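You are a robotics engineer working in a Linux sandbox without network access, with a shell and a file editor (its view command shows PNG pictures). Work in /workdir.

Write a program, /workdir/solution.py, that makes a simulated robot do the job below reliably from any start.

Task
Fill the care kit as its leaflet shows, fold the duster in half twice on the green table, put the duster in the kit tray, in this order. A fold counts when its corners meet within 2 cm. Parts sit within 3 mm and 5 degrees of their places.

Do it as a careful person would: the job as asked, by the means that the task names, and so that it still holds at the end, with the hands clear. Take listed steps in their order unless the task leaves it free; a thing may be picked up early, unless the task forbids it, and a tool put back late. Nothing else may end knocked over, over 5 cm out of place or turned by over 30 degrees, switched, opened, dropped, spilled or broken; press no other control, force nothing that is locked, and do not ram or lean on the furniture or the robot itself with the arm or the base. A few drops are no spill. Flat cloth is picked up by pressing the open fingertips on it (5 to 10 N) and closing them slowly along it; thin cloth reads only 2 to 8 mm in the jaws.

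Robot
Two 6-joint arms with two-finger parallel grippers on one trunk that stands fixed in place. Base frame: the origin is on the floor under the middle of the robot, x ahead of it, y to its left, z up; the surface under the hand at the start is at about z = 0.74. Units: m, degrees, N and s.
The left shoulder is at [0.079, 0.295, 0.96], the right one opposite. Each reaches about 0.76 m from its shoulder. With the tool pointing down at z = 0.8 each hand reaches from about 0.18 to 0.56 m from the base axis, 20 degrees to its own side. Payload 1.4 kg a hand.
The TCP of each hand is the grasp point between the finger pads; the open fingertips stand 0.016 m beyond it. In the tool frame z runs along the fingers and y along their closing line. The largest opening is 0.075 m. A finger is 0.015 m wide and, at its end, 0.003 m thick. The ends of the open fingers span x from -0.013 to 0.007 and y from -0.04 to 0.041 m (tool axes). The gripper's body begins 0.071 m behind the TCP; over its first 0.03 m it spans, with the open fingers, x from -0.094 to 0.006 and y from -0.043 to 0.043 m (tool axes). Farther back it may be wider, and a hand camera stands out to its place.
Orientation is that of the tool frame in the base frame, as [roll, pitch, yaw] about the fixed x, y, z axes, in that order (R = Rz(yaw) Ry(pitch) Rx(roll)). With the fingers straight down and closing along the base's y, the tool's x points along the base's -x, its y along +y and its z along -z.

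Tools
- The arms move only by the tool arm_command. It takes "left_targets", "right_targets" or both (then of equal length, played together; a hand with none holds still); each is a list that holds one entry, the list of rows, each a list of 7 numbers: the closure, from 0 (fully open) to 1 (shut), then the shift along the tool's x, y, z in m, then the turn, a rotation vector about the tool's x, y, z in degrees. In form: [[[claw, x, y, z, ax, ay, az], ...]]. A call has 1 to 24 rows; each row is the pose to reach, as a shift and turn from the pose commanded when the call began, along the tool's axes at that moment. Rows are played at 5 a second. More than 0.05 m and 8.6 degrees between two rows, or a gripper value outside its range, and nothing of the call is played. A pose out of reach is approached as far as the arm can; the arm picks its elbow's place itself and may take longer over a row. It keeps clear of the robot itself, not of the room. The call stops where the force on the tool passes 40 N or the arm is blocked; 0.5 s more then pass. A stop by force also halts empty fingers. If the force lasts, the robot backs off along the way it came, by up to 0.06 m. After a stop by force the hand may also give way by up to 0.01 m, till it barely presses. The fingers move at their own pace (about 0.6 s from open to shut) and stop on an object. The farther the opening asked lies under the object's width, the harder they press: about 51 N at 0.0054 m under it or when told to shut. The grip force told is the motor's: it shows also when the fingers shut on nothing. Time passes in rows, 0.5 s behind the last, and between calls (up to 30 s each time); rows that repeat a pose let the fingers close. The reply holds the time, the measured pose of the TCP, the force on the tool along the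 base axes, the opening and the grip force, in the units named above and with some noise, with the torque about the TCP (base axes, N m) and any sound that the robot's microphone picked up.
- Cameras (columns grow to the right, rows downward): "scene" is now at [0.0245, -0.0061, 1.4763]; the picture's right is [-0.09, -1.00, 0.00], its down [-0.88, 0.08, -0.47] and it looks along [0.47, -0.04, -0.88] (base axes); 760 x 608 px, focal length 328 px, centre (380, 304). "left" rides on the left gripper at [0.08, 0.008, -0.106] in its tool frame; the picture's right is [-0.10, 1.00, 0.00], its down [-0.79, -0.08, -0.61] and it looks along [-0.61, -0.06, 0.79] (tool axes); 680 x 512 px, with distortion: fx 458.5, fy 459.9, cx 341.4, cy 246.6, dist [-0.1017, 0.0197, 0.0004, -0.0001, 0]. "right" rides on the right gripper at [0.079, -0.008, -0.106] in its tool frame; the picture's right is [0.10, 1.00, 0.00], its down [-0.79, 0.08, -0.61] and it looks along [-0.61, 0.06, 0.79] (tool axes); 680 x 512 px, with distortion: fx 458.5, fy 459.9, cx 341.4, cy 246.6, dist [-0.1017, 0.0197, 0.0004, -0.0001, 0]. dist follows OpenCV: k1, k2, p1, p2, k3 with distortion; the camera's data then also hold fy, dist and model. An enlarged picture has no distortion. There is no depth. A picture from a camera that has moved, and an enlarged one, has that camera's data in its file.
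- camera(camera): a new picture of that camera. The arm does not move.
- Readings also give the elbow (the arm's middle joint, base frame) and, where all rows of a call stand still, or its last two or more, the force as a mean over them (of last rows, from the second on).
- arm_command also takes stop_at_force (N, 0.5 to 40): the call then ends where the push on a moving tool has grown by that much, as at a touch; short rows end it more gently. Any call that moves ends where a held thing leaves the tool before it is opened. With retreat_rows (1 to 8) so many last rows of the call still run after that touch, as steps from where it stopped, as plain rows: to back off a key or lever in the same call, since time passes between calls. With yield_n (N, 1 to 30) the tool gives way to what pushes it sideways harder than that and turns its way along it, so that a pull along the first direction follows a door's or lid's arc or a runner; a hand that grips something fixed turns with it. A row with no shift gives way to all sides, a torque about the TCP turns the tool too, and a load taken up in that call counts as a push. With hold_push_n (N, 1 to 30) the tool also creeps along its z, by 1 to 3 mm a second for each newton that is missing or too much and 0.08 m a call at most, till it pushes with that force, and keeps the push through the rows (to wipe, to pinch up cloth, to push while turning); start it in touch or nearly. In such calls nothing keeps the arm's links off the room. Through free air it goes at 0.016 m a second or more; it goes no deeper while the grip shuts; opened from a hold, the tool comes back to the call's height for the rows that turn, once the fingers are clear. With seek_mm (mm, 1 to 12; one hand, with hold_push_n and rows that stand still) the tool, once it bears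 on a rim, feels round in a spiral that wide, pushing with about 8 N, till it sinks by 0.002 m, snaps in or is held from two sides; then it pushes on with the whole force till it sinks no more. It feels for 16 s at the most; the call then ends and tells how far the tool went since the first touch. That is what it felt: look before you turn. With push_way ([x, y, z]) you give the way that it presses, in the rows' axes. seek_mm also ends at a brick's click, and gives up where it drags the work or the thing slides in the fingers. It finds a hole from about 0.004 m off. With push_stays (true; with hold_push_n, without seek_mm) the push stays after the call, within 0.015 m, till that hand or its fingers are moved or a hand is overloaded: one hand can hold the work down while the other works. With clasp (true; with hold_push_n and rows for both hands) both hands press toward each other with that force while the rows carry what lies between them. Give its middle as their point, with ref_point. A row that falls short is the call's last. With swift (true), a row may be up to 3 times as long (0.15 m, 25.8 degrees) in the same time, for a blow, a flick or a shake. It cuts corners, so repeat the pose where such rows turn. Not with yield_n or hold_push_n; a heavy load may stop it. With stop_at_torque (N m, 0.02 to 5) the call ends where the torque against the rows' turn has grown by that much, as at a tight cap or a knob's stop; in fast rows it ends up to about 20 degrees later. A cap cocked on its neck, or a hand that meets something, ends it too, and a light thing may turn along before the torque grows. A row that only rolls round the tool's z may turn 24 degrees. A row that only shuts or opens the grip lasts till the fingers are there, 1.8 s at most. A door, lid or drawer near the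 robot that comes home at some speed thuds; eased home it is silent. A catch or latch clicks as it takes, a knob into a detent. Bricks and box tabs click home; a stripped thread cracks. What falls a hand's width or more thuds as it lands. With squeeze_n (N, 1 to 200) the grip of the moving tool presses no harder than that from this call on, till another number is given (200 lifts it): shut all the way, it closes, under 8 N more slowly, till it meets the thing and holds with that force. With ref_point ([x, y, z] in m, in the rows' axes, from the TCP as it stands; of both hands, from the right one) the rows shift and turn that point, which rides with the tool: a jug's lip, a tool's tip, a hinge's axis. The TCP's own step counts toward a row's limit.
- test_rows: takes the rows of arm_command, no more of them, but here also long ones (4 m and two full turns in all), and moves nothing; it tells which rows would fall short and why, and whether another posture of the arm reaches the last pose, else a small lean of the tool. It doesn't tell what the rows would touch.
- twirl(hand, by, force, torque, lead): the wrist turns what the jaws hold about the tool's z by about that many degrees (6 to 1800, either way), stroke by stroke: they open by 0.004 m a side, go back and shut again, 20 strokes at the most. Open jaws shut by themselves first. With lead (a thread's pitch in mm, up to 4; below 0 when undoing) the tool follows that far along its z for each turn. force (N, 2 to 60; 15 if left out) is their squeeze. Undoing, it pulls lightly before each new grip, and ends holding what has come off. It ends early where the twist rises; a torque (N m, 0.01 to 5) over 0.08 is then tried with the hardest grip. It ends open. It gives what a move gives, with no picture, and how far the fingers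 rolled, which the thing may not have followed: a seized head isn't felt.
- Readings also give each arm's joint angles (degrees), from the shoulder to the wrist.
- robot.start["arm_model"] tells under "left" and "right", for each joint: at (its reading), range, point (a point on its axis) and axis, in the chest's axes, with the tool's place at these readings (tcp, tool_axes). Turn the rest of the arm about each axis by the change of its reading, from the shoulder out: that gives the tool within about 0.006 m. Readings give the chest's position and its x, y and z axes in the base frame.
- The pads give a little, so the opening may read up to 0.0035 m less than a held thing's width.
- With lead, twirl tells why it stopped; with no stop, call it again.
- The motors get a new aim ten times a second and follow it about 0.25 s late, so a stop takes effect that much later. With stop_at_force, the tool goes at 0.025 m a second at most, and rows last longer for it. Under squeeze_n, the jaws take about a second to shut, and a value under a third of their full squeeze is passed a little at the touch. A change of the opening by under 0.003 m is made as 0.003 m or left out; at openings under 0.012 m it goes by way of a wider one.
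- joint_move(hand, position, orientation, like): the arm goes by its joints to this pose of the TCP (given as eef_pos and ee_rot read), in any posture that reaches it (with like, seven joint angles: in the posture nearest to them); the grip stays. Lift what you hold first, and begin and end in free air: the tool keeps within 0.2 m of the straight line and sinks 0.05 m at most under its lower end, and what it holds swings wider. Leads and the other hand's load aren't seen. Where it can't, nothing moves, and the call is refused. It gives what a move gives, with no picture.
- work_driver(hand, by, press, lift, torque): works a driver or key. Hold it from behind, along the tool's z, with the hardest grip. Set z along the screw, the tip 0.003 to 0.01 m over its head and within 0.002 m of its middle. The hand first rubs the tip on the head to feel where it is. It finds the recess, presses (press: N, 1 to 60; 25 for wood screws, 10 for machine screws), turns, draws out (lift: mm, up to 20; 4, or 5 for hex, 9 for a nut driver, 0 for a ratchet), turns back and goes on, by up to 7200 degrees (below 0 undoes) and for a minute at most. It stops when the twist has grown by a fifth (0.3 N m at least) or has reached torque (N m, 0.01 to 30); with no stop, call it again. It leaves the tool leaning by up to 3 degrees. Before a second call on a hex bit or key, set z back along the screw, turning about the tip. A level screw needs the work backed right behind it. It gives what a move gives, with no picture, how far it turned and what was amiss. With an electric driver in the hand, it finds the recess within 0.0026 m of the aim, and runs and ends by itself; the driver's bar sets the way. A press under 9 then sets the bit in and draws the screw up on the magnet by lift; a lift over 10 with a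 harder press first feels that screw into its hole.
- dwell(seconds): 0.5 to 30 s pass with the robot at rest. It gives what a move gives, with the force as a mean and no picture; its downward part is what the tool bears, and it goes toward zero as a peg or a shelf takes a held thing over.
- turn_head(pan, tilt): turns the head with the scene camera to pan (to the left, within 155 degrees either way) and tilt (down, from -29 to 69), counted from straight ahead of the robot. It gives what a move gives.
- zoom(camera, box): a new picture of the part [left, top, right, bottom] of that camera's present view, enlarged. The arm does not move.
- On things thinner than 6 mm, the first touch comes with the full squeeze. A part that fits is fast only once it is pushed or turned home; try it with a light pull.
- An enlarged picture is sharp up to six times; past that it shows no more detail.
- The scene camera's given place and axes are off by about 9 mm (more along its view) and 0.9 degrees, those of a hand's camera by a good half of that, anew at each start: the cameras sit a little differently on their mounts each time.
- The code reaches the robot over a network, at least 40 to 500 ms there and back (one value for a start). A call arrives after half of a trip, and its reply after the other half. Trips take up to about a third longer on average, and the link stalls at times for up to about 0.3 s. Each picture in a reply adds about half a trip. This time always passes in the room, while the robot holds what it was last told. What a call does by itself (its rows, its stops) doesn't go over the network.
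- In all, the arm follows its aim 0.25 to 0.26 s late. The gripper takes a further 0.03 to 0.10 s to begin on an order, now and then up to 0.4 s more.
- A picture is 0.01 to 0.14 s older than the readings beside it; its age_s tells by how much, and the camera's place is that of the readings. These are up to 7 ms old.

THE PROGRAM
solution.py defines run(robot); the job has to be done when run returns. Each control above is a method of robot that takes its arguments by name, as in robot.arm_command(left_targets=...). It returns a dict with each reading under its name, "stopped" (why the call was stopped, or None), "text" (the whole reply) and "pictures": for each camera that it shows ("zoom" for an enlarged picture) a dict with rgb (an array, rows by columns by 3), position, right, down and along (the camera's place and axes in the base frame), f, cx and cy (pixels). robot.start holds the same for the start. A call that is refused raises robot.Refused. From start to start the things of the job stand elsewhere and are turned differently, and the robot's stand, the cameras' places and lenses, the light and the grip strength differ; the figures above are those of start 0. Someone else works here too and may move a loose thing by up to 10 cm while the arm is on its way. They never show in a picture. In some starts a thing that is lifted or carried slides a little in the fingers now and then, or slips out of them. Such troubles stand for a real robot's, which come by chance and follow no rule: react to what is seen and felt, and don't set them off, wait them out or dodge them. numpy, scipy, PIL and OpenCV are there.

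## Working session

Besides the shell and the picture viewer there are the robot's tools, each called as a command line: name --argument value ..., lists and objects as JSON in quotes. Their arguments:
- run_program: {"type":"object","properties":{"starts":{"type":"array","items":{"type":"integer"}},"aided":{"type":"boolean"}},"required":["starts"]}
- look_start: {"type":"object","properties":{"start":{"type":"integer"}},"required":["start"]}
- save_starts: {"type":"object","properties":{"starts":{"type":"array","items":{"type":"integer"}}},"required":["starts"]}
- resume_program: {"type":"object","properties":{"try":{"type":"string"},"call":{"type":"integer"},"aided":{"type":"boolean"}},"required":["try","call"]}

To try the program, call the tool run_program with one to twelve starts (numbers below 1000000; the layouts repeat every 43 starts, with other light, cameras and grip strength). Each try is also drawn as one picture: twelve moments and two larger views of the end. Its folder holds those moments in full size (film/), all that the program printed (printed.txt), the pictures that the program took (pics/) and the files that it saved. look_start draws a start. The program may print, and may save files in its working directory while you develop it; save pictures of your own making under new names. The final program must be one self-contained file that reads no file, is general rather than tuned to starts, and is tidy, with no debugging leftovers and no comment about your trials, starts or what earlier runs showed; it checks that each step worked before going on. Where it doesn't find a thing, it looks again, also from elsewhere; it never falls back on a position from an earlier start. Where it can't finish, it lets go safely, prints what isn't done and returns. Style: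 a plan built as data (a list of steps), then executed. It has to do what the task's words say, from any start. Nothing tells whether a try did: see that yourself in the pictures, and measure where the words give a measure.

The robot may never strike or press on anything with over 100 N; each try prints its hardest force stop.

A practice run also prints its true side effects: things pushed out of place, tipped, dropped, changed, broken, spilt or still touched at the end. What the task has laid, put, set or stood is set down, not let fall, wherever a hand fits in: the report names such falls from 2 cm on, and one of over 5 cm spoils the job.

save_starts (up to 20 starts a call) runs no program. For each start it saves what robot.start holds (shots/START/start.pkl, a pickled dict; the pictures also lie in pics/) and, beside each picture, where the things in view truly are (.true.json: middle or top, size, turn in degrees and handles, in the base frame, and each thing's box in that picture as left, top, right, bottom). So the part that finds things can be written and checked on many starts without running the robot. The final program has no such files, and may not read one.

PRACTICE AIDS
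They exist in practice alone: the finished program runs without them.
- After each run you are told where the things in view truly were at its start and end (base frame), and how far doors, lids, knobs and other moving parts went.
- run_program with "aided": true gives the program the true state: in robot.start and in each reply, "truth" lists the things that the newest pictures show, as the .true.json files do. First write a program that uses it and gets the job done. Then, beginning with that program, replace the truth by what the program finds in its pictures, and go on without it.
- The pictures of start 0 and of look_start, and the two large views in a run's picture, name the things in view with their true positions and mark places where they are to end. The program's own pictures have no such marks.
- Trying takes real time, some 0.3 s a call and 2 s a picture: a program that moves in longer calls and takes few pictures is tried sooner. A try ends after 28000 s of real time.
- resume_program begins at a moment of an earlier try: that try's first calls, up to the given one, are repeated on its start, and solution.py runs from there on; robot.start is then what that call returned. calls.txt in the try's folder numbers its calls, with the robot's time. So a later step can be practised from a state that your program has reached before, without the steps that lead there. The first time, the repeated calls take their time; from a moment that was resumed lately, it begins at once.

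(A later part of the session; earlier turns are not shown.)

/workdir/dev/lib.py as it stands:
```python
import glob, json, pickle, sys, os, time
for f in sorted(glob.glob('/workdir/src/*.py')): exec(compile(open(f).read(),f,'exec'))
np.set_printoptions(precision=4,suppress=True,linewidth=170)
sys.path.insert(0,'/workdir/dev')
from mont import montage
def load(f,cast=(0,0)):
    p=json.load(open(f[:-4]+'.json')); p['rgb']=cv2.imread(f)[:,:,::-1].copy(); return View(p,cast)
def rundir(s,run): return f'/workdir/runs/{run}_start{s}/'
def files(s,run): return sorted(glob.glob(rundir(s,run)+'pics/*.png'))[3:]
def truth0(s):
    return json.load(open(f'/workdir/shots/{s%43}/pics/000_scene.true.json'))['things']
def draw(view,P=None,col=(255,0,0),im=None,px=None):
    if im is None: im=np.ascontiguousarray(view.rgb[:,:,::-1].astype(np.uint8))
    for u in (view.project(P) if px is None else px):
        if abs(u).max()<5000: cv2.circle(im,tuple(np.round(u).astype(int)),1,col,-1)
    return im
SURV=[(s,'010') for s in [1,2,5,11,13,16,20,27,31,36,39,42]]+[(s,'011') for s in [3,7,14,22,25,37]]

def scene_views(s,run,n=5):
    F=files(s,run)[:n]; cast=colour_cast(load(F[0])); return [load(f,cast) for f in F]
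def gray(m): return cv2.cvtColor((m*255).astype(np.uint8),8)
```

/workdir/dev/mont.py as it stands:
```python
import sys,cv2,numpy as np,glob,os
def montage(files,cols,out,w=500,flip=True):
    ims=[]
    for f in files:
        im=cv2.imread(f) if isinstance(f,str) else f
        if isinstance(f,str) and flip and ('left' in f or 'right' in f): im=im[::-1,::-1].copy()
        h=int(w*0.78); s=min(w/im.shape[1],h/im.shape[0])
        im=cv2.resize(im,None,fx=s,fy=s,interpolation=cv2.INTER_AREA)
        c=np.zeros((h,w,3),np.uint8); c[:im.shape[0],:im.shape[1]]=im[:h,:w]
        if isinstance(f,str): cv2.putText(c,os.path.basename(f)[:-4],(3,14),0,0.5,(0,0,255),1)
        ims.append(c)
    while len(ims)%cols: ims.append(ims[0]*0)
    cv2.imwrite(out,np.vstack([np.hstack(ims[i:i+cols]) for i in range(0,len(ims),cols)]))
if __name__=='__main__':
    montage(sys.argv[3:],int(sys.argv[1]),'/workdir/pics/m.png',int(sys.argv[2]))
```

```bash
cd /workdir; ls runs/030_start0 runs/030_start0/pics | head -80; cat dev/devx.py; cat runs/030_start0/log.txt
```

```text
runs/030_start0:
calls.txt
film
film.png
fold2.pkl
log.txt
pics
printed.txt
replies.txt
solution.py

runs/030_start0/pics:
000_left.json
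000_left.png
000_right.json
000_right.png
000_scene.json
000_scene.png
005_scene.json
005_scene.png
006_zoom.json
006_zoom.png
007_zoom.json
007_zoom.png
008_zoom.json
008_zoom.png
009_zoom.json
009_zoom.png
010_scene.json
010_scene.png
011_zoom.json
011_zoom.png
015_zoom.json
015_zoom.png
017_left.json
017_left.png
020_left.json
020_left.png
022_left.json
022_left.png
025_left.json
025_left.png
027_left.json
027_left.png
029_left.json
029_left.png
032_left.json
032_left.png
039_zoom.json
039_zoom.png
041_right.json
041_right.png
043_right.json
043_right.png
046_right.json
046_right.png
048_right.json
048_right.png
051_right.json
051_right.png
053_right.json
053_right.png
056_right.json
056_right.png
060_zoom.json
060_zoom.png
078_zoom.json
078_zoom.png
081_zoom.json
081_zoom.png
091_zoom.json
091_zoom.png
092_scene.json
092_scene.png
093_zoom.json
093_zoom.png
112_zoom.json
112_zoom.png
113_zoom.json
113_zoom.png

import pickle, time
np.set_printoptions(precision=3,suppress=True,linewidth=170)
LAY={0: [0.423, 0.032, 0.535, -0.02], 1: [0.499, -0.004, 0.585, -0.07], 2: [0.413, 0.119, 0.535, 0.08], 3: [0.499, 0.02, 0.585, -0.02], 4: [0.439, 0.134, 0.535, 0.08], 5: [0.474, 0.029, 0.585, -0.02], 6: [0.479, 0.073, 0.585, 0.03], 7: [0.445, -0.034, 0.535, -0.07], 8: [0.434, 0.024, 0.535, -0.02], 9: [0.51, 0.149, 0.585, 0.08], 10: [0.489, 0.084, 0.585, 0.03], 11: [0.488, -0.079, 0.585, -0.12], 12: [0.475, -0.006, 0.585, -0.07], 13: [0.467, 0.133, 0.585, 0.08], 14: [0.537, 0.109, 0.635, 0.03], 15: [0.488, 0.064, 0.585, 0.03], 16: [0.4, 0.08, 0.485, 0.03], 17: [0.524, 0.063, 0.635, 0.03], 18: [0.504, 0.03, 0.585, -0.02], 19: [0.426, -0.011, 0.535, -0.07], 20: [0.42, 0.011, 0.535, -0.02], 21: [0.408, 0.133, 0.535, 0.08], 22: [0.378, 0.077, 0.485, 0.03], 23: [0.506, -0.032, 0.585, -0.07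], 24: [0.457, 0.019, 0.585, -0.02], 25: [0.465, 0.018, 0.585, -0.02], 26: [0.427, -0.013, 0.535, -0.07], 27: [0.459, -0.087, 0.585, -0.12], 28: [0.435, 0.049, 0.535, -0.02], 29: [0.549, 0.019, 0.635, -0.02], 30: [0.452, 0.068, 0.535, 0.03], 31: [0.47, -0.03, 0.585, -0.07], 32: [0.539, 0.084, 0.635, 0.03], 33: [0.536, -0.031, 0.635, -0.07], 34: [0.5, 0.069, 0.585, 0.03], 35: [0.533, 0.014, 0.635, -0.02], 36: [0.497, 0.062, 0.585, 0.03], 37: [0.484, 0.116, 0.585, 0.03], 38: [0.487, 0.066, 0.585, 0.03], 39: [0.503, 0.123, 0.585, 0.08], 40: [0.422, -0.031, 0.535, -0.07], 41: [0.469, 0.074, 0.585, 0.03], 42: [0.528, 0.115, 0.635, 0.08]}
def layout(robot):
    T=robot.start['truth']; k=[t for t in T if t['name']=='duster'][0]['centre'][:2]+[t for t in T if t['name']=='green table'][0]['top'][:2]
    return min(LAY,key=lambda s:norm(np.subtract(LAY[s],k)))
def to_map(c,P):
    t=c.true_table; return (np.array(P,float)-[t[0],t[1],0])@about_z(np.degrees(c.table[2])).T+[c.table[0],c.table[1],0]
def setup(robot,arms=(0,1)):
    c=Cell(robot); c.true_table=[t for t in robot.start['truth'] if t['name']=='green table'][0]['top']
    c.survey_table(); c.survey_duster()
    for i in arms: c.calibrate(c.arms[i])
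    return c
def shot(c,at,w=0.25):
    half=np.array([1,.8])*w*1000*c.head.pixels_per_mm(at); m=c.head.project(at)
    return c.robot.zoom(camera='scene',box=[int(v) for v in np.r_[m-half,m+half]])['truth']
def cloth(c,tag,at=None,w=.25):
    T=shot(c,c.rim[0].mean(0) if at is None else at,w); t=[t for t in T if t['name']=='duster'][0]; C=to_map(c,t['own_corners'])
    print(tag,(C*1e3-[0,0,740]).round().astype(int).tolist(),'top',t['top_z'],'open',t['lies_open']); return C
def mm(v): return (np.asarray(v)*1e3).round(1).tolist()
import builtins, traceback
_log=open('log.txt','w')
def print(*a): builtins.print(*a,file=_log,flush=True)
class Proxy:
    def __init__(s,r): s.r=r; s.start=r.start; s.Refused=r.Refused; s.f=open('replies.txt','w'); s.n=0
    def __getattr__(s,name):
        def call(**k):
            r=getattr(s.r,name)(**k); s.n+=1
            s.f.write(f"#{s.n} {name} { {a:(len(b[0]) if 'targets' in a else b) for a,b in k.items()} }\n")
            if name not in('camera','zoom'): s.f.write(r['text']+'\n')
            s.f.flush(); return r
        return call
def run(robot):
    t0=time.time()
    try: experiment(Proxy(robot))
    except Exception: print(traceback.format_exc()[-600:])
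    print('real',round(time.time()-t0))
def dump(c,name):
    c.call('dwell',seconds=.5); print('DUMP',name,c.robot.n)
    slim=lambda v:{k:x for k,x in v.__dict__.items() if k not in('rgb','smooth','tones')}
    pickle.dump(dict(arms=[(a.bias,a.doubt,a.opening) for a in c.arms],head=slim(c.head),rest={k:v for k,v in c.__dict__.items() if k not in('robot','left','right','arms','head')}),open(name+'.pkl','wb'))
def restore(robot,path):
    S=pickle.load(open(path,'rb')); c=Cell(robot); c.__dict__.update(S['rest']); c.head=object.__new__(View); c.head.__dict__.update(S['head'])
    for a,(b,d,o) in zip(c.arms,S['arms']): a.bias,a.doubt,a.opening=b,d,o
    return c
def next_job():
    import json; Q=json.load(open('/workdir/dev/queue.json')); json.dump(Q[1:],open('/workdir/dev/queue.json','w')); print('JOB',Q[0]); return Q[0]
start [[248, 201, 1], [262, -123, 1], [585, -115, 1], [570, 208, 1]] top 0.743 open 1.0
 plan [(0, 80), (0, 99), (0, 36), (12, 45), (18.0, 96), (30, 43), (30, 26)]
 pressed [[-0.9, 0.4, 1.1], [0.3, 0.5, -1.9]] shut [[2.7, 0.1, 1.0], [2.6, 0.3, -1.4]] w [0.002, 0.0018]
f1 up [[539, 199, 24], [528, -122, 26], [542, -129, 29], [545, 193, 31]] top 0.927 open 0.1
 hang [-6.1, 5.9, -7.0] [-14.1, 7.8, -3.0]
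f1 laid [[471, 196, 1], [464, -127, 1], [465, -131, 2], [468, 189, 2]] top 0.762 open 0.52
 laid [2.9, 7.0] [-1.1, 4.0]
fold1 [[472, 198, 1], [463, -126, 1], [464, -130, 2], [469, 190, 2]] top 0.757 open 0.54
GAPS [2.9, 8.0] [-1.1, 4.0]
turned [[585, -21, 1], [266, -50, 1], [260, -49, 1], [579, -24, 1]] top 0.757 open 0.52
GAPS [5.9, 3.1] [6.0, -0.9] angle 5 len 320.9
VAR {}
turned [[585, -21, 1], [266, -50, 1], [260, -49, 1], [579, -24, 1]] top 0.757 open 0.52
strip [-85.3, 71.5, 326.0, 320.1] skew 6
 pressed [[0.0, 0.2, -2.1]] ridge [[0.8, 1.3, -2.2]] [0.0498]
arched [[573, -32, 1], [280, -57, 1], [275, -57, 1], [567, -33, 1]] top 0.759 open 0.51
 gath [[14.0, 13.3], [13.8, 14.2]]
 in [0.2, 0.0, 0.6] None
 scooped 0.0022 [0.8, -0.6, -1.5]
 in [-0.5, 4.3, 0.4] None
 scooped 0.002 [0.7, -3.1, -3.1]
scooped [[573, -32, 1], [278, -56, 1], [271, -56, 1], [561, -34, 1]] top 0.773 open 0.46
 half 49.8
 plan [(0, [42, 42]), (10, [101, 116]), (14, [70, 44]), (16, [89, 89]), (20, [11, 11]), (20, [-5, -5])]
f2 up [[476, -10, 21], [423, -35, 37], [428, -43, 49], [484, -25, 61]] top 0.933 open 0.15
f2 half [[523, -11, 1], [435, -23, 1], [431, -45, 1], [496, -32, 1]] top 0.84 open 0.21
f2 laid [[464, -28, 1], [429, -21, 1], [407, -34, 1], [441, -39, 1]] top 0.772 open 0.3
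 laid SPREAD 58.2 [[29.2, 2.7], [-5.9, 9.2], [-28.7, -3.2], [5.4, -8.7]]
fold2 [[465, -28, 1], [429, -21, 1], [407, -34, 1], [442, -39, 1]] top 0.77 open 0.3
SPREAD 59.2 [[29.7, 2.8], [-6.4, 9.1], [-29.2, -3.2], [5.9, -8.7]]
DUMP fold2 136
real 386
```

```bash
cd /workdir; cat src/a_head.py src/b_geom.py src/e_arm.py
```

```text
"""Fill the care kit as its leaflet shows, fold the duster twice and lay it in the kit tray."""
import re
from collections import namedtuple

import cv2
import numpy as np
from scipy import ndimage
from scipy.spatial.transform import Rotation

# ---------------------------------------------------------------- geometry

UP = np.array([0.0, 0.0, 1.0])
TABLE_Z = 0.74


def unit(v):
    v = np.asarray(v, float)
    return v / np.maximum(np.linalg.norm(v, axis=-1, keepdims=True), 1e-12)


def norm(v):
    return np.linalg.norm(v, axis=-1)


def at_height(p, z):
    return np.array([p[0], p[1], z])


def flat(v):
    return at_height(v, 0.0)


def bearing(v):
    return np.degrees(np.arctan2(v[1], v[0]))


def turned(rotvec):
    return cv2.Rodrigues(np.asarray(rotvec, float))[0]


def about_z(degrees):
    return turned(UP * np.radians(degrees))


def rotvec_of(matrix):
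    return Rotation.from_matrix(matrix).as_rotvec()


def segment(a, b, n):
    """Points along a straight edge, with their tangents."""
    a, b = np.asarray(a, float), np.asarray(b, float)
    return a + (b - a) * (np.arange(n)[:, None] + 0.5) / n, np.tile(unit(b - a), (n, 1))


def arc(centre, radius, n, start=0.0, end=2 * np.pi, axes=np.eye(3)):
    """Points along a circular edge, with their tangents."""
    a = (start + (np.arange(n) + 0.5) / n * (end - start))[:, None]
    return (centre + radius * (np.cos(a) * axes[0] + np.sin(a) * axes[1]),
            np.cos(a) * axes[1] - np.sin(a) * axes[0])


def joined(edges):
    return np.vstack([e[0] for e in edges]), np.vstack([e[1] for e in edges])


def slopes(function, x, steps):
    """How a function changes along each of the steps, as columns."""
    value = function(x)
    return np.stack([(function(x + step * 1e-3) - value) / 1e-3 for step in steps], 1)


def solve(residuals, x, mean, spread, scale, rounds=4):
    """Robust Gauss-Newton fit of x under a Gaussian prior, given as deviations or as a covariance.

    Returns x and its covariance.
    """
    root = np.diag(spread) if np.ndim(spread) == 1 else np.linalg.cholesky(spread)
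    x, firmness = np.array(x, float), np.eye(len(x))
    for _ in range(rounds):
        r = residuals(x)
        if not len(r):
            break
        jacobian = slopes(residuals, x, root.T)
        weighted = jacobian.T / (scale ** 2 + r ** 2)
        firmness = weighted @ jacobian + np.eye(len(x))
        x -= root @ np.linalg.solve(firmness, weighted @ r + np.linalg.solve(root, x - mean))
    return x, root @ np.linalg.solve(firmness, root.T)


class Pose(namedtuple("Pose", "at axes")):
    """A place and an attitude; the columns of `axes` are the frame's x, y and z."""

    def shifted(self, by):
        return Pose(self.at + by, self.axes)

    def raised_to(self, z):
        return Pose(at_height(self.at, max(z, self.at[2])), self.axes)

    def outward(self, points):
        return self.at + np.asarray(points) @ self.axes.T

    def inward(self, points):
        return (np.asarray(points) - self.at) @ self.axes

    def turned_about(self, point, turn):
        return Pose(point + turn @ (self.at - point), turn @ self.axes)

    def toward(self, other, share):
        return Pose(self.at + (other.at - self.at) * share,
                    self.axes @ turned(rotvec_of(self.axes.T @ other.axes) * share))

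    def gap(self, other):
        """The shift and the rotation vector that lead to the other pose, in this one's axes."""
        return np.r_[self.inward(other.at), rotvec_of(self.axes.T @ other.axes)]


def attitude(heading, lean):
    """The tool pointing down, its tip leaning toward the heading, its closing line level."""
    return about_z(heading) @ turned([0.0, np.radians(180 - lean), 0.0])


def placing(tool_point, at, axes):
    """The pose that brings a point of the tool to a place."""
    return Pose(at - axes @ tool_point, axes)


# ---------------------------------------------------------------- the arms

WIDEST = 0.075
WRIST = np.array([-0.044, 0.0, -0.1663])
UPPER_ARM, FOREARM, WRIST_LINK, SHOULDER_OUT = 0.264, 0.2522, 0.074, 0.02
FINGERTIP = np.array([0.003, 0.0, 0.016])
TIP_CORNERS = np.array([[0.005, -0.0392, 0.016], [0.005, 0.0392, 0.016]])
# A finger's sections from its tip back: z, thickness, and x of its two edges.
FINGER = np.array([[0.016, 0.0035, -0.003, 0.006], [0.011, 0.0045, -0.008, 0.006],
                   [-0.010, 0.0085, -0.022, 0.006], [-0.054, 0.025, -0.052, 0.006], [-0.071, 0.027, -0.066, 0.006]])

# What the readings leave out, and how large each part of it may be.
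JOINTS, SAG, BASE_SHIFT, BASE_TURN, LINKS, MOUNT = (slice(a, b) for a, b in
                                                    ((0, 6), (6, 9), (9, 12), (12, 15), (15, 18), (18, 24)))
BIAS_SPREAD = np.r_[0.012, 0.025, 0.025, 0.045, 0.035, 0.035, 0.035, 0.06, 0.1,
                    0.014, 0.01, 0.005, 0.007, 0.014, 0.007, [0.002] * 3, [0.004] * 3, [0.007] * 3]
PLAY = np.diag(np.r_[[0.0006] * 3, [0.002] * 3] ** 2)


def finger_points(opening, side):
    """Points all over one finger, in the tool frame."""
    z = np.r_[np.arange(0.016, -0.02, -0.004), np.arange(-0.02, -0.072, -0.0085)]
    thick, back, front = (np.interp(-z, -FINGER[:, 0], column) for column in FINGER.T[1:])
    return np.vstack([np.c_[back + (front - back) * a, side * (opening / 2 + thick * b), z]
                      for a in np.linspace(0, 1, 6) for b in (0, 1)])


def box_points(low, high, pitch=0.012):
    return np.stack(np.meshgrid(*(np.linspace(a, b, 2 + int((b - a) / pitch)) for a, b in zip(low, high))), -1).reshape(-1, 3)


class Arm:
    """One arm. Its readings are some degrees off, so it learns their bias from what its camera sees."""

    def __init__(self, name, start):
        self.name, self.side = name, 1 if name == "left" else -1
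        self.base = np.array([0.06, 0.3 * self.side, 0.96])
        self.bias, self.doubt = np.zeros(len(BIAS_SPREAD)), np.diag(BIAS_SPREAD ** 2)
        self.opening = WIDEST
        self.update(start)

    def update(self, reply):
        angles = reply[self.name + "_ee_rot"]
        self.reading = Pose(np.array(reply[self.name + "_eef_pos"], float),
                            Rotation.from_euler("xyz", angles, degrees=True).as_matrix())
        self.width = reply[self.name + "_gripper_width"]
        self.force = np.array(reply[self.name + "_ft_force"], float)

    def skeleton(self, reading):
        """Shoulder, elbow, the two wrist joints, and the axis that the arm bends about."""
        wrist = reading.outward(WRIST)
        ahead = unit(flat(wrist - self.base))
        across = np.cross(UP, ahead)
        pitch = wrist - WRIST_LINK * unit(reading.axes[:, 2] - across * (reading.axes[:, 2] @ across))
        shoulder = self.base + SHOULDER_OUT * ahead
        span, line = norm(pitch - shoulder), unit(pitch - shoulder)
        along = (span ** 2 + UPPER_ARM ** 2 - FOREARM ** 2) / (2 * span)
        elbow = shoulder + line * along + np.cross(line, across) * np.sqrt(max(UPPER_ARM ** 2 - along ** 2, 0.0))
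        return shoulder, elbow, pitch, wrist, across

    def true(self, reading, bias=None):
        """Where the tool is when it reads so."""
        bias = self.bias if bias is None else bias
        *chain, across = self.skeleton(reading)
        links = unit(np.diff(chain, axis=0))
        axes = UP, across, across, across, np.cross(across, links[2]), reading.axes[:, 2]
        weight = reading.outward([-0.03, 0.0, -0.11])
        turns = bias[JOINTS].copy()
        turns[1:4] += bias[SAG] * ((weight - chain[:3]) @ np.cross(across, UP))
        pose = reading.shifted(bias[LINKS] @ links)
        for point, axis, turn in reversed(list(zip([self.base, *chain, chain[3]], axes, turns))):
            pose = pose.turned_about(point, turned(axis * turn))
        return pose.turned_about(self.base, turned(bias[BASE_TURN])).shifted(bias[BASE_SHIFT])

    def aim(self, pose):
        """What the tool has to read to be at a pose."""
        reading = pose
        for _ in range(3):
            got = self.true(reading)
            reading = Pose(reading.at + pose.at - got.at, pose.axes @ got.axes.T @ reading.axes)
        return reading

    @property
    def pose(self):
        return self.true(self.reading)

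    def leeway(self, pose):
        """How far a pose is inside the arm's limits, a degree of a joint counting as 2 mm. Below 0 it is outside."""
        reading = self.aim(pose)
        shoulder, elbow, pitch, wrist, across = self.skeleton(reading)
        link, forearm, span = unit(wrist - pitch), unit(pitch - elbow), norm(pitch - shoulder)
        bend = np.degrees(np.arctan2(np.cross(forearm, link) @ across, forearm @ link))
        roll = np.degrees(np.arccos(np.clip(reading.axes[:, 0] @ np.cross(across, link), -1, 1)))
        return min(UPPER_ARM + FOREARM - span, span - 0.13, norm(flat(wrist - self.base)) - 0.09,
                   0.002 * (88 - abs(bend - 13.8)), 0.002 * (118 - roll))

    def reaches(self, pose, spare=0.01):
        return self.leeway(pose) > spare

    def drawn_in(self, pose):
        """The pose, moved toward the arm's base as far as its reach requires."""
        inward = unit(flat(self.base - pose.at))
        nearer = (pose.shifted(inward * way) for way in np.arange(0, 0.2, 0.004))
        return next((p for p in nearer if self.reaches(p)), pose)

    def heading_to(self, point):
        return bearing(point - self.base)

    def camera(self, view, bias):
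        """Where the camera was that took a picture at the present reading."""
        tool = self.true(self.reading, bias)
        axes = tool.axes @ turned(bias[MOUNT][3:]) @ self.reading.axes.T @ view.axes
        return Pose(tool.outward(self.reading.inward(view.eye) + bias[MOUNT][:3]), axes)

    def free_of_hand(self, view):
        """1 where the picture shows the room, 0 where it may show the hand itself."""
        free, pose = np.ones(view.size[::-1], np.float32), self.pose
        shapes = [finger_points(self.width, side) for side in (-1, 1)]
        for shape in shapes + [box_points((-0.09, -0.068, -0.085), (0.008, 0.068, -0.062))]:
            hull = cv2.convexHull(np.round(view.project(pose.outward(shape))).astype(np.int32))
            cv2.fillConvexPoly(free, hull, 0.0)
            cv2.polylines(free, [hull], True, 0.0, int(6 * view.pixels_per_mm(pose.at)))
        return free

    def learn_tips(self, view, pixels):
        """Takes in where the corners of the open fingertips appear in a picture."""
        def residuals(bias):
            corners = self.true(self.reading, bias).outward(TIP_CORNERS)
            return (view.placed(*self.camera(view, bias)).project(corners) - pixels).ravel()

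        for scale in (40.0, 8.0):
            bias = solve(residuals, self.bias, self.bias, self.doubt, scale, 8)[0]
        self.bias, self.doubt = solve(residuals, bias, self.bias, self.doubt, 1.5)

    def learn(self, view, fit):
        """Takes in a picture of known things and returns it in its true place, or None if they don't match.

        `fit` gets the picture where it should be and the covariance of that; it returns a nudge and its covariance.
        """
        expected = self.camera(view, self.bias)
        slope = slopes(lambda bias: expected.gap(self.camera(view, bias)), self.bias, np.eye(len(self.bias)) * 0.01) / 0.01
        prior = slope @ self.doubt @ slope.T + PLAY
        view = view.placed(*expected)
        found = fit(view, prior)
        if found is None or found[0] @ np.linalg.solve(prior, found[0]) > 60:
            return None
        gain = self.doubt @ slope.T @ np.linalg.inv(prior)
        self.bias = self.bias + gain @ found[0]
        self.doubt = self.doubt - gain @ (prior - found[1]) @ gain.T
        return view.nudged(found[0])


# ---------------------------------------------------------------- moving and looking

ROWS_A_CALL = 24
TRAVEL_Z = 0.88


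def row_count(start, end, step, degrees):
    gap = start.gap(end)
    return int(max(norm(gap[:3]) / step, np.degrees(norm(gap[3:])) / degrees)) + 1


class Trouble(Exception):
    """Something that the job needs has not worked."""


class Body:
    """The robot's controls, in true poses."""

    def __init__(self, robot):
        self.robot = robot
        self.left, self.right = self.arms = Arm("left", robot.start), Arm("right", robot.start)
        self.stopped = None

    def call(self, control, **arguments):
        reply = getattr(self.robot, control)(**arguments)
        for arm in self.arms:
            arm.update(reply)
        self.stopped = reply["stopped"]
        return reply["text"]

    def picture(self, camera, box=None):
        if box is None:
            return self.robot.camera(camera=camera)["pictures"][camera]
        return self.robot.zoom(camera=camera, box=[int(v) for v in box])["pictures"]["zoom"]

    def play(self, rows, limp=False, **options):
        """Plays, for each arm, rows of (reading, opening). Returns whether they ran to their end.

        A limp load may seem to leave the jaws while it shifts in them; then the rows go on.
        """
        while any(rows.values()):
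            lead_in = max(row_count(arm.reading, steps[0][0], 0.045, 8) for arm, steps in rows.items())
            targets = {}
            for arm, steps in rows.items():
                steps[:1] = [(arm.reading.toward(steps[0][0], (i + 1) / lead_in), steps[0][1]) for i in range(lead_in)]
                gaps = [(arm.reading.gap(reading), opening) for reading, opening in steps[:ROWS_A_CALL]]
                targets[arm.name + "_targets"] = [[[float(1 - opening / WIDEST), *gap[:3].tolist(), *np.degrees(gap[3:]).tolist()]
                                                   for gap, opening in gaps]]
            last = re.search(r"stopped in row (\d+)", self.call("arm_command", **targets, **options))
            played = max(int(last[1]), 1) if last else ROWS_A_CALL
            for arm, steps in rows.items():
                arm.opening = steps[:played][-1][1]
                del steps[:played]
            if self.stopped and not (limp and "left the tool" in self.stopped):
                return False
        return True

    def move(self, paths, step=0.03, **options):
        """Takes each arm through its poses in straight lines, the arms in step with each other."""
        rows = {arm: [(arm.reading, arm.opening)] for arm in paths}
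        for poses in zip(*paths.values()):
            legs = {arm: (rows[arm][-1][0], arm.aim(pose)) for arm, pose in zip(paths, poses)}
            count = max(row_count(a, b, step, 6.5) for a, b in legs.values())
            for arm, (a, b) in legs.items():
                rows[arm] += [(a.toward(b, (i + 1) / count), arm.opening) for i in range(count)]
        return self.play({arm: steps[1:] for arm, steps in rows.items()}, **options)

    def settle(self, poses, within=0.001, tries=3):
        """Corrects what the soft joints have left of a move."""
        for _ in range(tries):
            gaps = {arm: arm.pose.gap(pose) for arm, pose in poses.items()}
            off = {arm: [poses[arm]] for arm, gap in gaps.items() if norm(gap[:3]) + 0.06 * norm(gap[3:]) > within}
            if not off or not self.move(off, step=0.01):
                return

    def grip(self, arms, opening, rows=1, **options):
        steps = {arm: [(arm.reading, w) for w in np.linspace(arm.opening, opening, rows + 1)[1:]] for arm in arms}
        return self.play(steps, **options)

    def travel(self, arm, pose, height=TRAVEL_Z):
        """Goes up, over everything on the table, and down to a pose. The wrist never rolls round by its back."""
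        start, end = arm.pose.raised_to(height), pose.raised_to(height)
        ring = min(0.25, *(norm(flat(p.at - arm.base)) for p in (start, end)))
        swings = [arm.heading_to(p.at) for p in (start, end)]
        rolls = [(bearing(np.cross(p.axes[:, 1], UP)) - swing + 180) % 360 - 180 for p, swing in zip((start, end), swings)]
        upright = [Pose(p.at, about_z(-swing - roll) @ p.axes) for p, swing, roll in zip((start, end), swings, rolls)]
        path = []
        for share in np.linspace(0, 1, 5):
            at, axes = upright[0].toward(upright[1], share)
            at = at + unit(flat(at - arm.base)) * max(0.0, ring - norm(flat(at - arm.base)))
            path.append(arm.drawn_in(Pose(at, about_z(arm.heading_to(at) + np.interp(share, (0, 1), rolls)) @ axes)))
        if not self.move({arm: path + [pose]}, step=0.04):
            raise Trouble(f"the {arm.name} arm was stopped on its way: {self.stopped}")

    def park(self, arm):
        """Takes an arm aside, out of the head's view of the table."""
        pose = Pose(arm.base + (0.07, 0.26 * arm.side, 0.02), attitude(75 * arm.side, 0))
        if norm(arm.pose.at - pose.at) > 0.05:
            self.travel(arm, pose)


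def leaning(arm, tool_point, at, turn=0.0, least=0, most=56):
    """The least leaning pose within reach that brings a point of the tool to a place, or None."""
    for lean in range(least, most + 1, 2):
        pose = placing(tool_point, at, attitude(arm.heading_to(at) + turn, lean))
        if arm.reaches(pose):
            return pose
    return None
```

```bash
cd /workdir; ls runs/030_start0/pics | grep png | tail -14; P=runs/030_start0/pics; python3 dev/mont.py 4 480 $(ls $P/*.png | tail -12)
```

```text
092_scene.png
093_zoom.png
112_zoom.png
113_zoom.png
114_scene.png
115_zoom.png
125_zoom.png
132_zoom.png
142_zoom.png
145_zoom.png
148_zoom.png
151_zoom.png
153_zoom.png
163_zoom.png
```

View /workdir/pics/m.png

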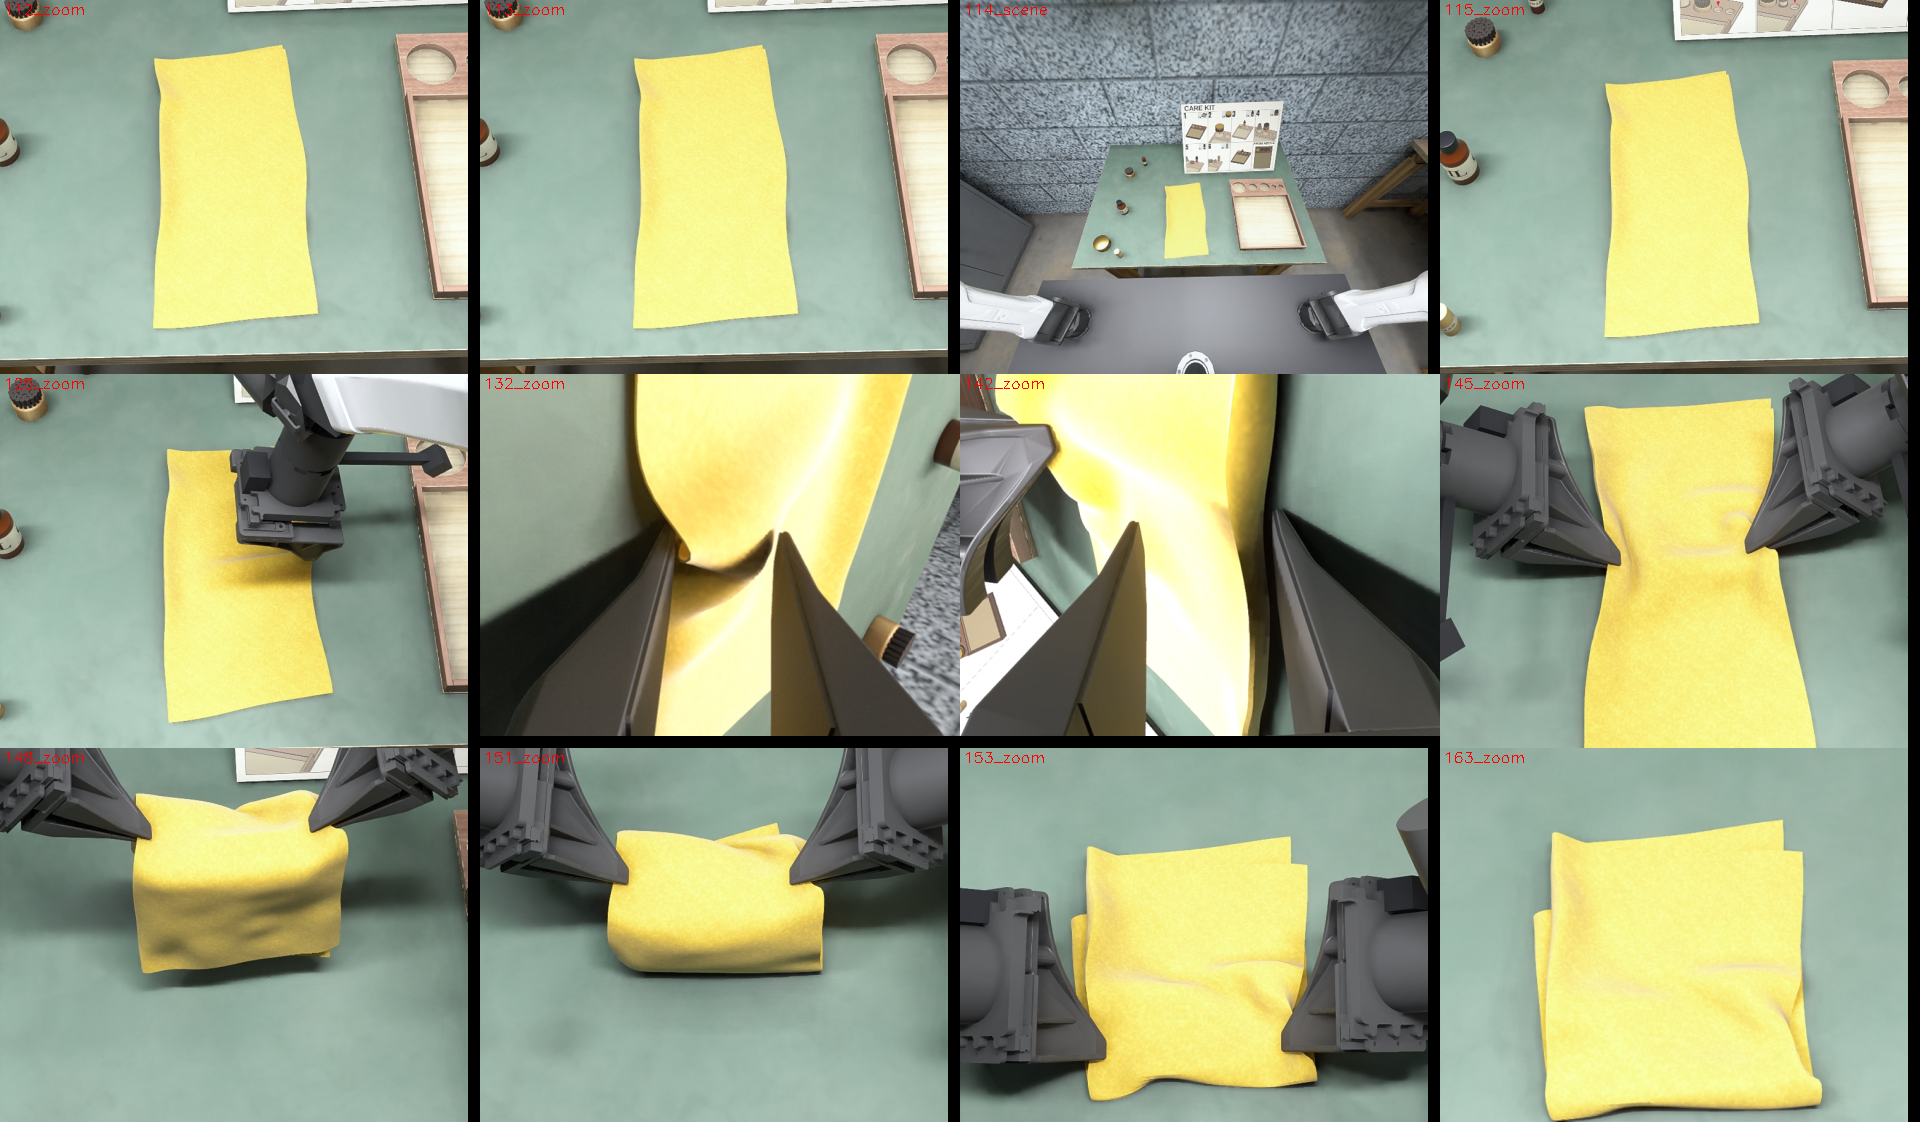

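```bash
cd /workdir; for s in 8 30 26 20 28; do echo == $s; sed -n '/^VAR/,$p' runs/030_start$s/log.txt | grep -v -e plan -e DUMP -e real -e strip -e laid; done; F=""; for s in 8 30 20; do F="$F $(ls runs/030_start$s/pics/*.png | tail -7 | sed -n '1p;3p;4p;7p')"; done; python3 dev/mont.py 4 480 $F
```

```text
== 8
VAR {'stroke': 0.018, 'pull': 0.016}
turned [[582, -41, 1], [265, -66, 1], [258, -65, 1], [575, -43, 2]] top 0.756 open 0.51
 pressed [[-0.4, -0.6, -1.1]] ridge [[0.4, 0.8, -1.2]] [0.0567]
arched [[574, -49, 1], [274, -71, 1], [268, -71, 1], [567, -49, 2]] top 0.762 open 0.51
 gath [[8.8, 8.4], [8.6, 9.3]]
 in [-2.0, -0.8, 1.1] None
 scooped 0.0018 [1.8, 0.2, -0.8]
 in [0.1, 0.9, 0.1] None
 scooped 0.0018 [-0.2, 0.2, -1.4]
scooped [[574, -49, 1], [273, -72, 1], [268, -72, 1], [564, -49, 2]] top 0.772 open 0.47
 half 51.6
f2 up [[484, -48, 44], [444, -53, 40], [432, -58, 53], [481, -46, 66]] top 0.937 open 0.15
f2 half [[495, -55, 1], [460, -48, 1], [423, -61, 1], [477, -54, 2]] top 0.847 open 0.18
fold2 [[452, -57, 1], [419, -40, 1], [392, -54, 1], [439, -56, 2]] top 0.768 open 0.3
SPREAD 60.1 [[26.5, -5.4], [-6.4, 11.8], [-33.5, -2.1], [13.5, -4.3]]
== 30
VAR {'stroke': 0.03, 'theta': 55, 'reach': 0.025}
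turned [[580, 17, 1], [260, -9, 1], [255, -9, 1], [574, 16, 2]] top 0.756 open 0.52
 pressed [[0.0, -0.6, -1.2]] ridge [[0.8, 1.4, -1.4]] [0.0447]
arched [[564, 4, 1], [278, -18, 1], [273, -18, 2], [558, 4, 2]] top 0.77 open 0.49
 gath [[17.1, 17.1], [16.9, 17.1]]
 in [-1.9, 1.8, 0.4] None
 scooped 0.0019 [0.2, -0.6, -1.9]
 in [1.5, 5.2, 2.7] stopped in row 6 (left hand): the force on the tool passed its limit at 40 N (the readings are from after the stop); the commanded pose is now the measured one
 scooped 0.0017 [-1.9, 1.1, -1.1]
scooped [[568, 9, 1], [277, -19, 1], [273, -19, 1], [558, 8, 2]] top 0.773 open 0.46
 half 50.4
f2 up [[507, 130, 1], [388, 135, 1], [432, -9, 63], [501, 24, 55]] top 0.939 open 0.22
f2 half [[514, 142, 1], [460, 165, 1], [466, -4, 1], [526, 11, 1]] top 0.843 open 0.3
fold2 [[503, 153, 16], [405, 168, 1], [378, 11, 1], [440, 22, 1]] top 0.78 open 0.39
SPREAD 189.7 [[71.6, 64.7], [-26.5, 79.1], [-53.5, -77.1], [8.4, -66.7]]
== 26
VAR {'left': 'pinch', 'stroke': 0.03}
turned [[592, -64, 1], [274, -90, 1], [268, -88, 1], [584, -66, 2]] top 0.758 open 0.52
 pressed [[-0.1, 0.5, -0.9]] ridge [[0.2, 1.2, -1.0]] [0.0434]
arched [[574, -77, 1], [288, -97, 1], [281, -96, 1], [566, -79, 2]] top 0.763 open 0.49
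 gath [[19.2, 13.2], [19.1, 12.1]]
 in [-1.0, 0.4, 0.5] None
 scooped 0.002 [0.2, -0.6, -1.3]
 pressed [[0.0, 0.3, -1.5]] ridge [[2.1, -3.0, -1.4]] [0.0016]
scooped [[577, -59, 1], [279, -81, 1], [284, -79, 2], [559, -62, 2]] top 0.776 open 0.42
 half 46.8
f2 up [[484, -83, 43], [426, -99, 47], [422, -104, 64], [522, -84, 85]] top 0.942 open 0.14
f2 half [[502, -83, 1], [460, -90, 1], [433, -97, 1], [492, -81, 2]] top 0.848 open 0.17
fold2 [[430, -43, 1], [417, -48, 1], [384, -68, 1], [424, -43, 3]] top 0.771 open 0.26
SPREAD 52.8 [[16.7, 7.4], [2.7, 2.3], [-30.1, -17.1], [10.7, 7.4]]
== 20
VAR {'drag': 0.1, 'top_z': 0.15, 'stroke': 0.027, 'reach': 0.025}
turned [[585, -44, 1], [267, -69, 1], [260, -68, 1], [578, -47, 2]] top 0.757 open 0.51
 pressed [[0.5, 0.6, -2.4]] ridge [[0.4, 2.1, -2.2]] [0.0473]
arched [[570, -57, 1], [279, -76, 1], [272, -75, 1], [563, -59, 2]] top 0.765 open 0.5
 gath [[16.3, 12.2], [16.2, 12.2]]
 in [0.5, 2.2, 1.2] None
 scooped 0.0019 [1.1, -0.7, -2.0]
 in [-1.0, -1.3, 0.5] None
 scooped 0.0017 [-0.3, 0.2, -2.3]
scooped [[569, -56, 1], [281, -77, 1], [273, -77, 1], [557, -56, 2]] top 0.773 open 0.46
 half 48.2
f2 up [[505, -45, 20], [467, -39, 11], [464, -58, 28], [504, -45, 37]] top 0.914 open 0.15
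f2 half [[567, -56, 1], [541, -27, 1], [499, -58, 1], [551, -55, 2]] top 0.824 open 0.25
fold2 [[456, -71, 1], [429, -50, 1], [406, -68, 1], [444, -68, 2]] top 0.761 open 0.3
SPREAD 51.1 [[23.0, -6.8], [-4.9, 14.3], [-28.0, -3.6], [10.0, -3.8]]
== 28
VAR {'left': 'pinch', 'pull': 0.016, 'reach': 0.028}
turned [[591, -40, 1], [272, -62, 1], [267, -62, 1], [584, -40, 2]] top 0.756 open 0.52
 pressed [[-1.6, -0.2, -1.8]] ridge [[0.3, 2.1, -1.7]] [0.0511]
arched [[579, -48, 1], [286, -69, 1], [281, -70, 2], [573, -48, 2]] top 0.759 open 0.5
 gath [[12.8, 13.2], [11.8, 13.1]]
 in [-1.1, 0.6, 1.7] None
 scooped 0.002 [0.5, -0.8, -2.7]
 pressed [[-0.1, -0.0, -0.1]] ridge [[2.0, -1.5, 0.0]] [0.0014]
scooped [[571, -46, 1], [289, -61, 1], [284, -61, 1], [561, -45, 2]] top 0.775 open 0.45
 half 44.0
f2 up [[468, -60, 31], [434, -90, 74], [434, -94, 75], [478, -58, 73]] top 0.942 open 0.14
f2 half [[481, -49, 1], [434, -38, 1], [434, -71, 1], [511, -54, 5]] top 0.851 open 0.19
fold2 [[417, -22, 1], [357, -15, 1], [330, -51, 1], [403, -7, 3]] top 0.776 open 0.31
SPREAD 92.0 [[40.3, 2.4], [-19.7, 8.5], [-46.8, -27.4], [26.3, 16.5]]
```

View /workdir/pics/m.png

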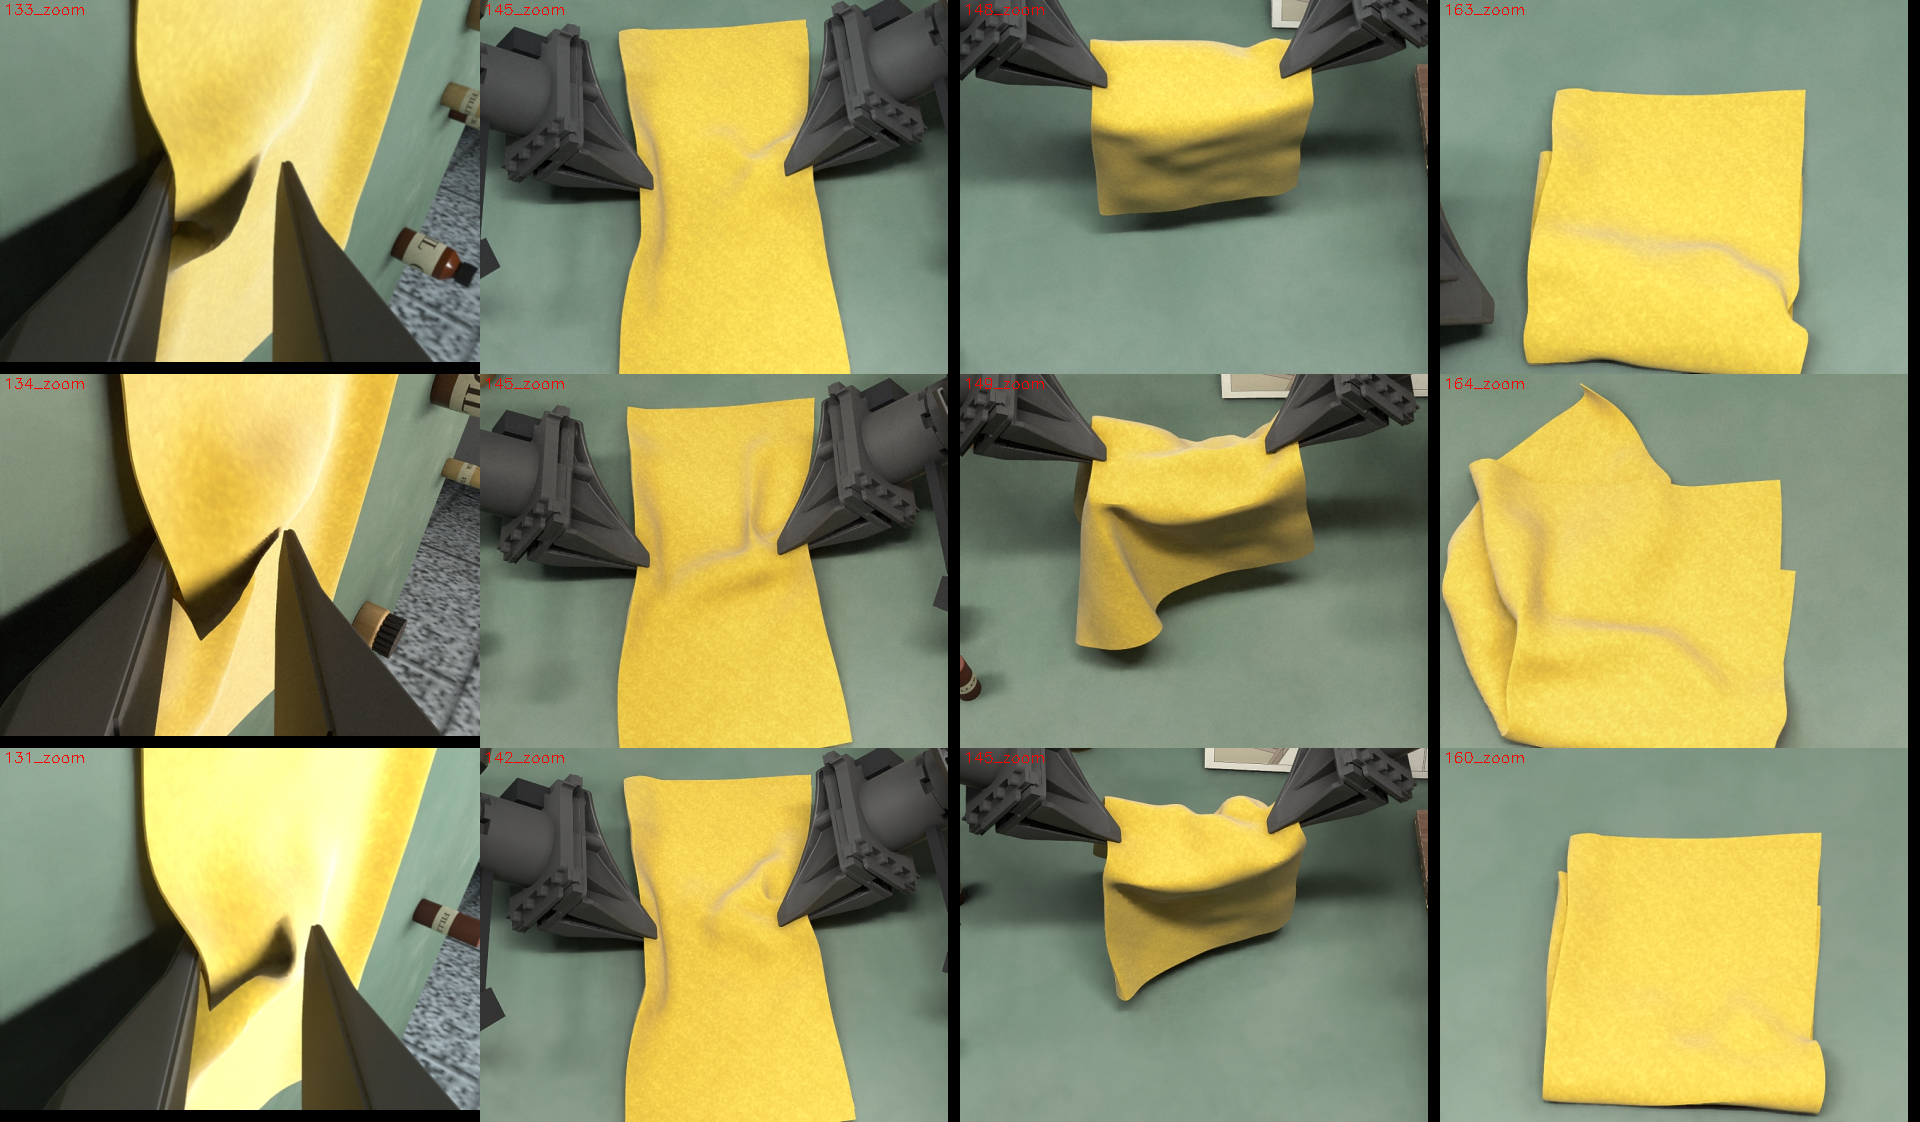

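```bash
cd /workdir
cat dev/t30.py | head -30; cat src/g_cell.py; cat mk.sh v.sh
```

```text
exec(open('/workdir/dev/lib.py').read()); exec(open('/workdir/dev/xd.py').read())
class R: start=pickle.load(open('shots/0/start.pkl','rb'))
c=Cell(R); a=c.right; a.aim=lambda p:p
for tx,ty in((.535,-.02),(.535,-.07),(.535,.03),(.635,-.07),(.635,.08),(.585,-.12),(.485,.03)):
    tray=np.array([tx-.146,ty-.266,.745]); d=dirv(45); L=.18; end=tray+[.08,.08,0]-d*L; end[2]=.757; top=at_height(end+d*(L+.012),.77+L+.02)
    print(tx,ty,'bearing',round(a.heading_to(top)),round(a.heading_to(end)),[[round(a.leeway(p)*1e3) for p in (tip_pose(top,h,-5),tip_pose(end,h,20,-d,25))] for h in(100,110,125,135,-45)])

# ---------------------------------------------------------------- the workplace

HEAD_TILT = 54
# Where each hand looks at the duster from: ahead and outward of its middle, height, turn and lean.
SIGHTS = ((-0.10, 0.04, 0.97, 0, 0), (-0.03, 0.0, 0.93, 35, 10), (-0.14, 0.10, 0.89, 0, 28), (0.03, 0.10, 0.90, -30, 20),
          (0.08, 0.03, 0.88, 0, 30), (-0.06, -0.10, 0.88, 0, 14), (-0.10, 0.02, 0.88, -35, 4))


class Cell(Body):
    """The robot with what it knows of its table."""

    def __init__(self, robot):
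        super().__init__(robot)
        self.head = self.table = self.rim = None
        self.mount, self.casts = np.zeros(6), {}

    def from_head(self, at=None, half_width=0.28):
        """A picture from the head, whole or enlarged about a point."""
        box = None
        if at is not None:
            half = np.array([1.0, 0.8]) * half_width * 1000 * self.head.pixels_per_mm(at)
            middle = np.clip(self.head.project(at), half, self.head.size - half)
            box = np.r_[middle - half, middle + half]
        return View(self.picture("scene", box), self.casts["scene"]).nudged(self.mount)

    def from_hand(self, arm, box=None):
        """A picture from a hand, in the place that its readings give."""
        return View(self.picture(arm.name, box), self.casts.get(arm.name, (0.0, 0.0)))

    def survey_table(self):
        for arm in self.arms:
            self.park(arm)
        for pan, tilt in ((0, HEAD_TILT), (0, HEAD_TILT + 8), (10, HEAD_TILT), (-10, HEAD_TILT)):
            self.call("turn_head", pan=pan, tilt=tilt)
            picture = self.picture("scene")
            self.casts["scene"] = colour_cast(View(picture))
            self.head, self.mount = View(picture, self.casts["scene"]), np.zeros(6)
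            place = find_table(self.head)
            if place is None:
                continue
            close = [self.from_head(at_height(place, TABLE_Z) + (x, y, 0)) for x in (-0.16, 0.16) for y in (0.25, -0.25)]
            self.table, self.mount, matching = fit_table(self.head, close, place)
            if matching > 120:
                self.head = self.head.nudged(self.mount)
                return
        raise Trouble("the green table was not found")

    def survey_duster(self):
        rim = duster_rim(self.from_head())
        if rim is None:
            raise Trouble("the duster was not found")
        self.rim = duster_rim(self.from_head(rim[0].mean(0), 0.27))

    def landmarks(self):
        points, tangents = table_edges(self.table)
        open_side = (points[:, 0] < self.table[0]) | (points[:, 1] > self.table[1] + 0.2)
        return joined([self.rim, (points[open_side], tangents[open_side])])

    def sight(self, arm):
        """A picture from a hand, from which its arm learns where it truly is. None if nothing known is in it."""
        return arm.learn(self.from_hand(arm),
                         lambda view, prior: fit_edges(view, prior, self.landmarks(), arm.free_of_hand(view)))

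    def find_fingertips(self, arm):
        middle = self.rim[0].mean(0)
        for height, back in ((0.88, 0.08), (0.91, 0.1), (0.86, 0.04)):
            self.travel(arm, leaning(arm, np.zeros(3), at_height(middle - back * unit(flat(middle - arm.base)), height)))
            view = self.from_hand(arm, (150, 66, 530, 352))
            pixels = fingertip_pixels(view, view.project(arm.reading.outward(TIP_CORNERS)))
            if pixels is not None:
                return arm.learn_tips(view, pixels)
        raise Trouble(f"the {arm.name} fingertips could not be made out")

    def calibrate(self, arm):
        self.grip([arm], WIDEST)
        self.find_fingertips(arm)
        middle, seen = flat(self.rim[0].mean(0)), 0
        for ahead, outward, height, turn, lean in SIGHTS:
            pose = leaning(arm, np.zeros(3), middle + (ahead, outward * arm.side, height), turn * arm.side, lean)
            if pose is not None:
                self.travel(arm, pose)
                seen += self.sight(arm) is not None
        self.park(arm)
        if seen < 4:
            raise Trouble(f"the {arm.name} hand's camera did not recognise the table")

#!/bin/sh
cd /workdir; cat src/*.py dev/devx.py "$@" > solution.py; python3 -m py_compile solution.py
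#!/bin/sh
# v.sh run from-pattern drop-pattern
for d in /workdir/runs/$1_start*; do echo "== ${d##*start}"; sed -n "/$2/,\$p" $d/log.txt | grep -v "^real\|^DUMP${3:+\\|$3}" | cut -c1-200; grep -h "out of reach\|stopped in" $d/replies.txt | grep -v "left the tool" | cut -c1-130 | head -3; done; date
```

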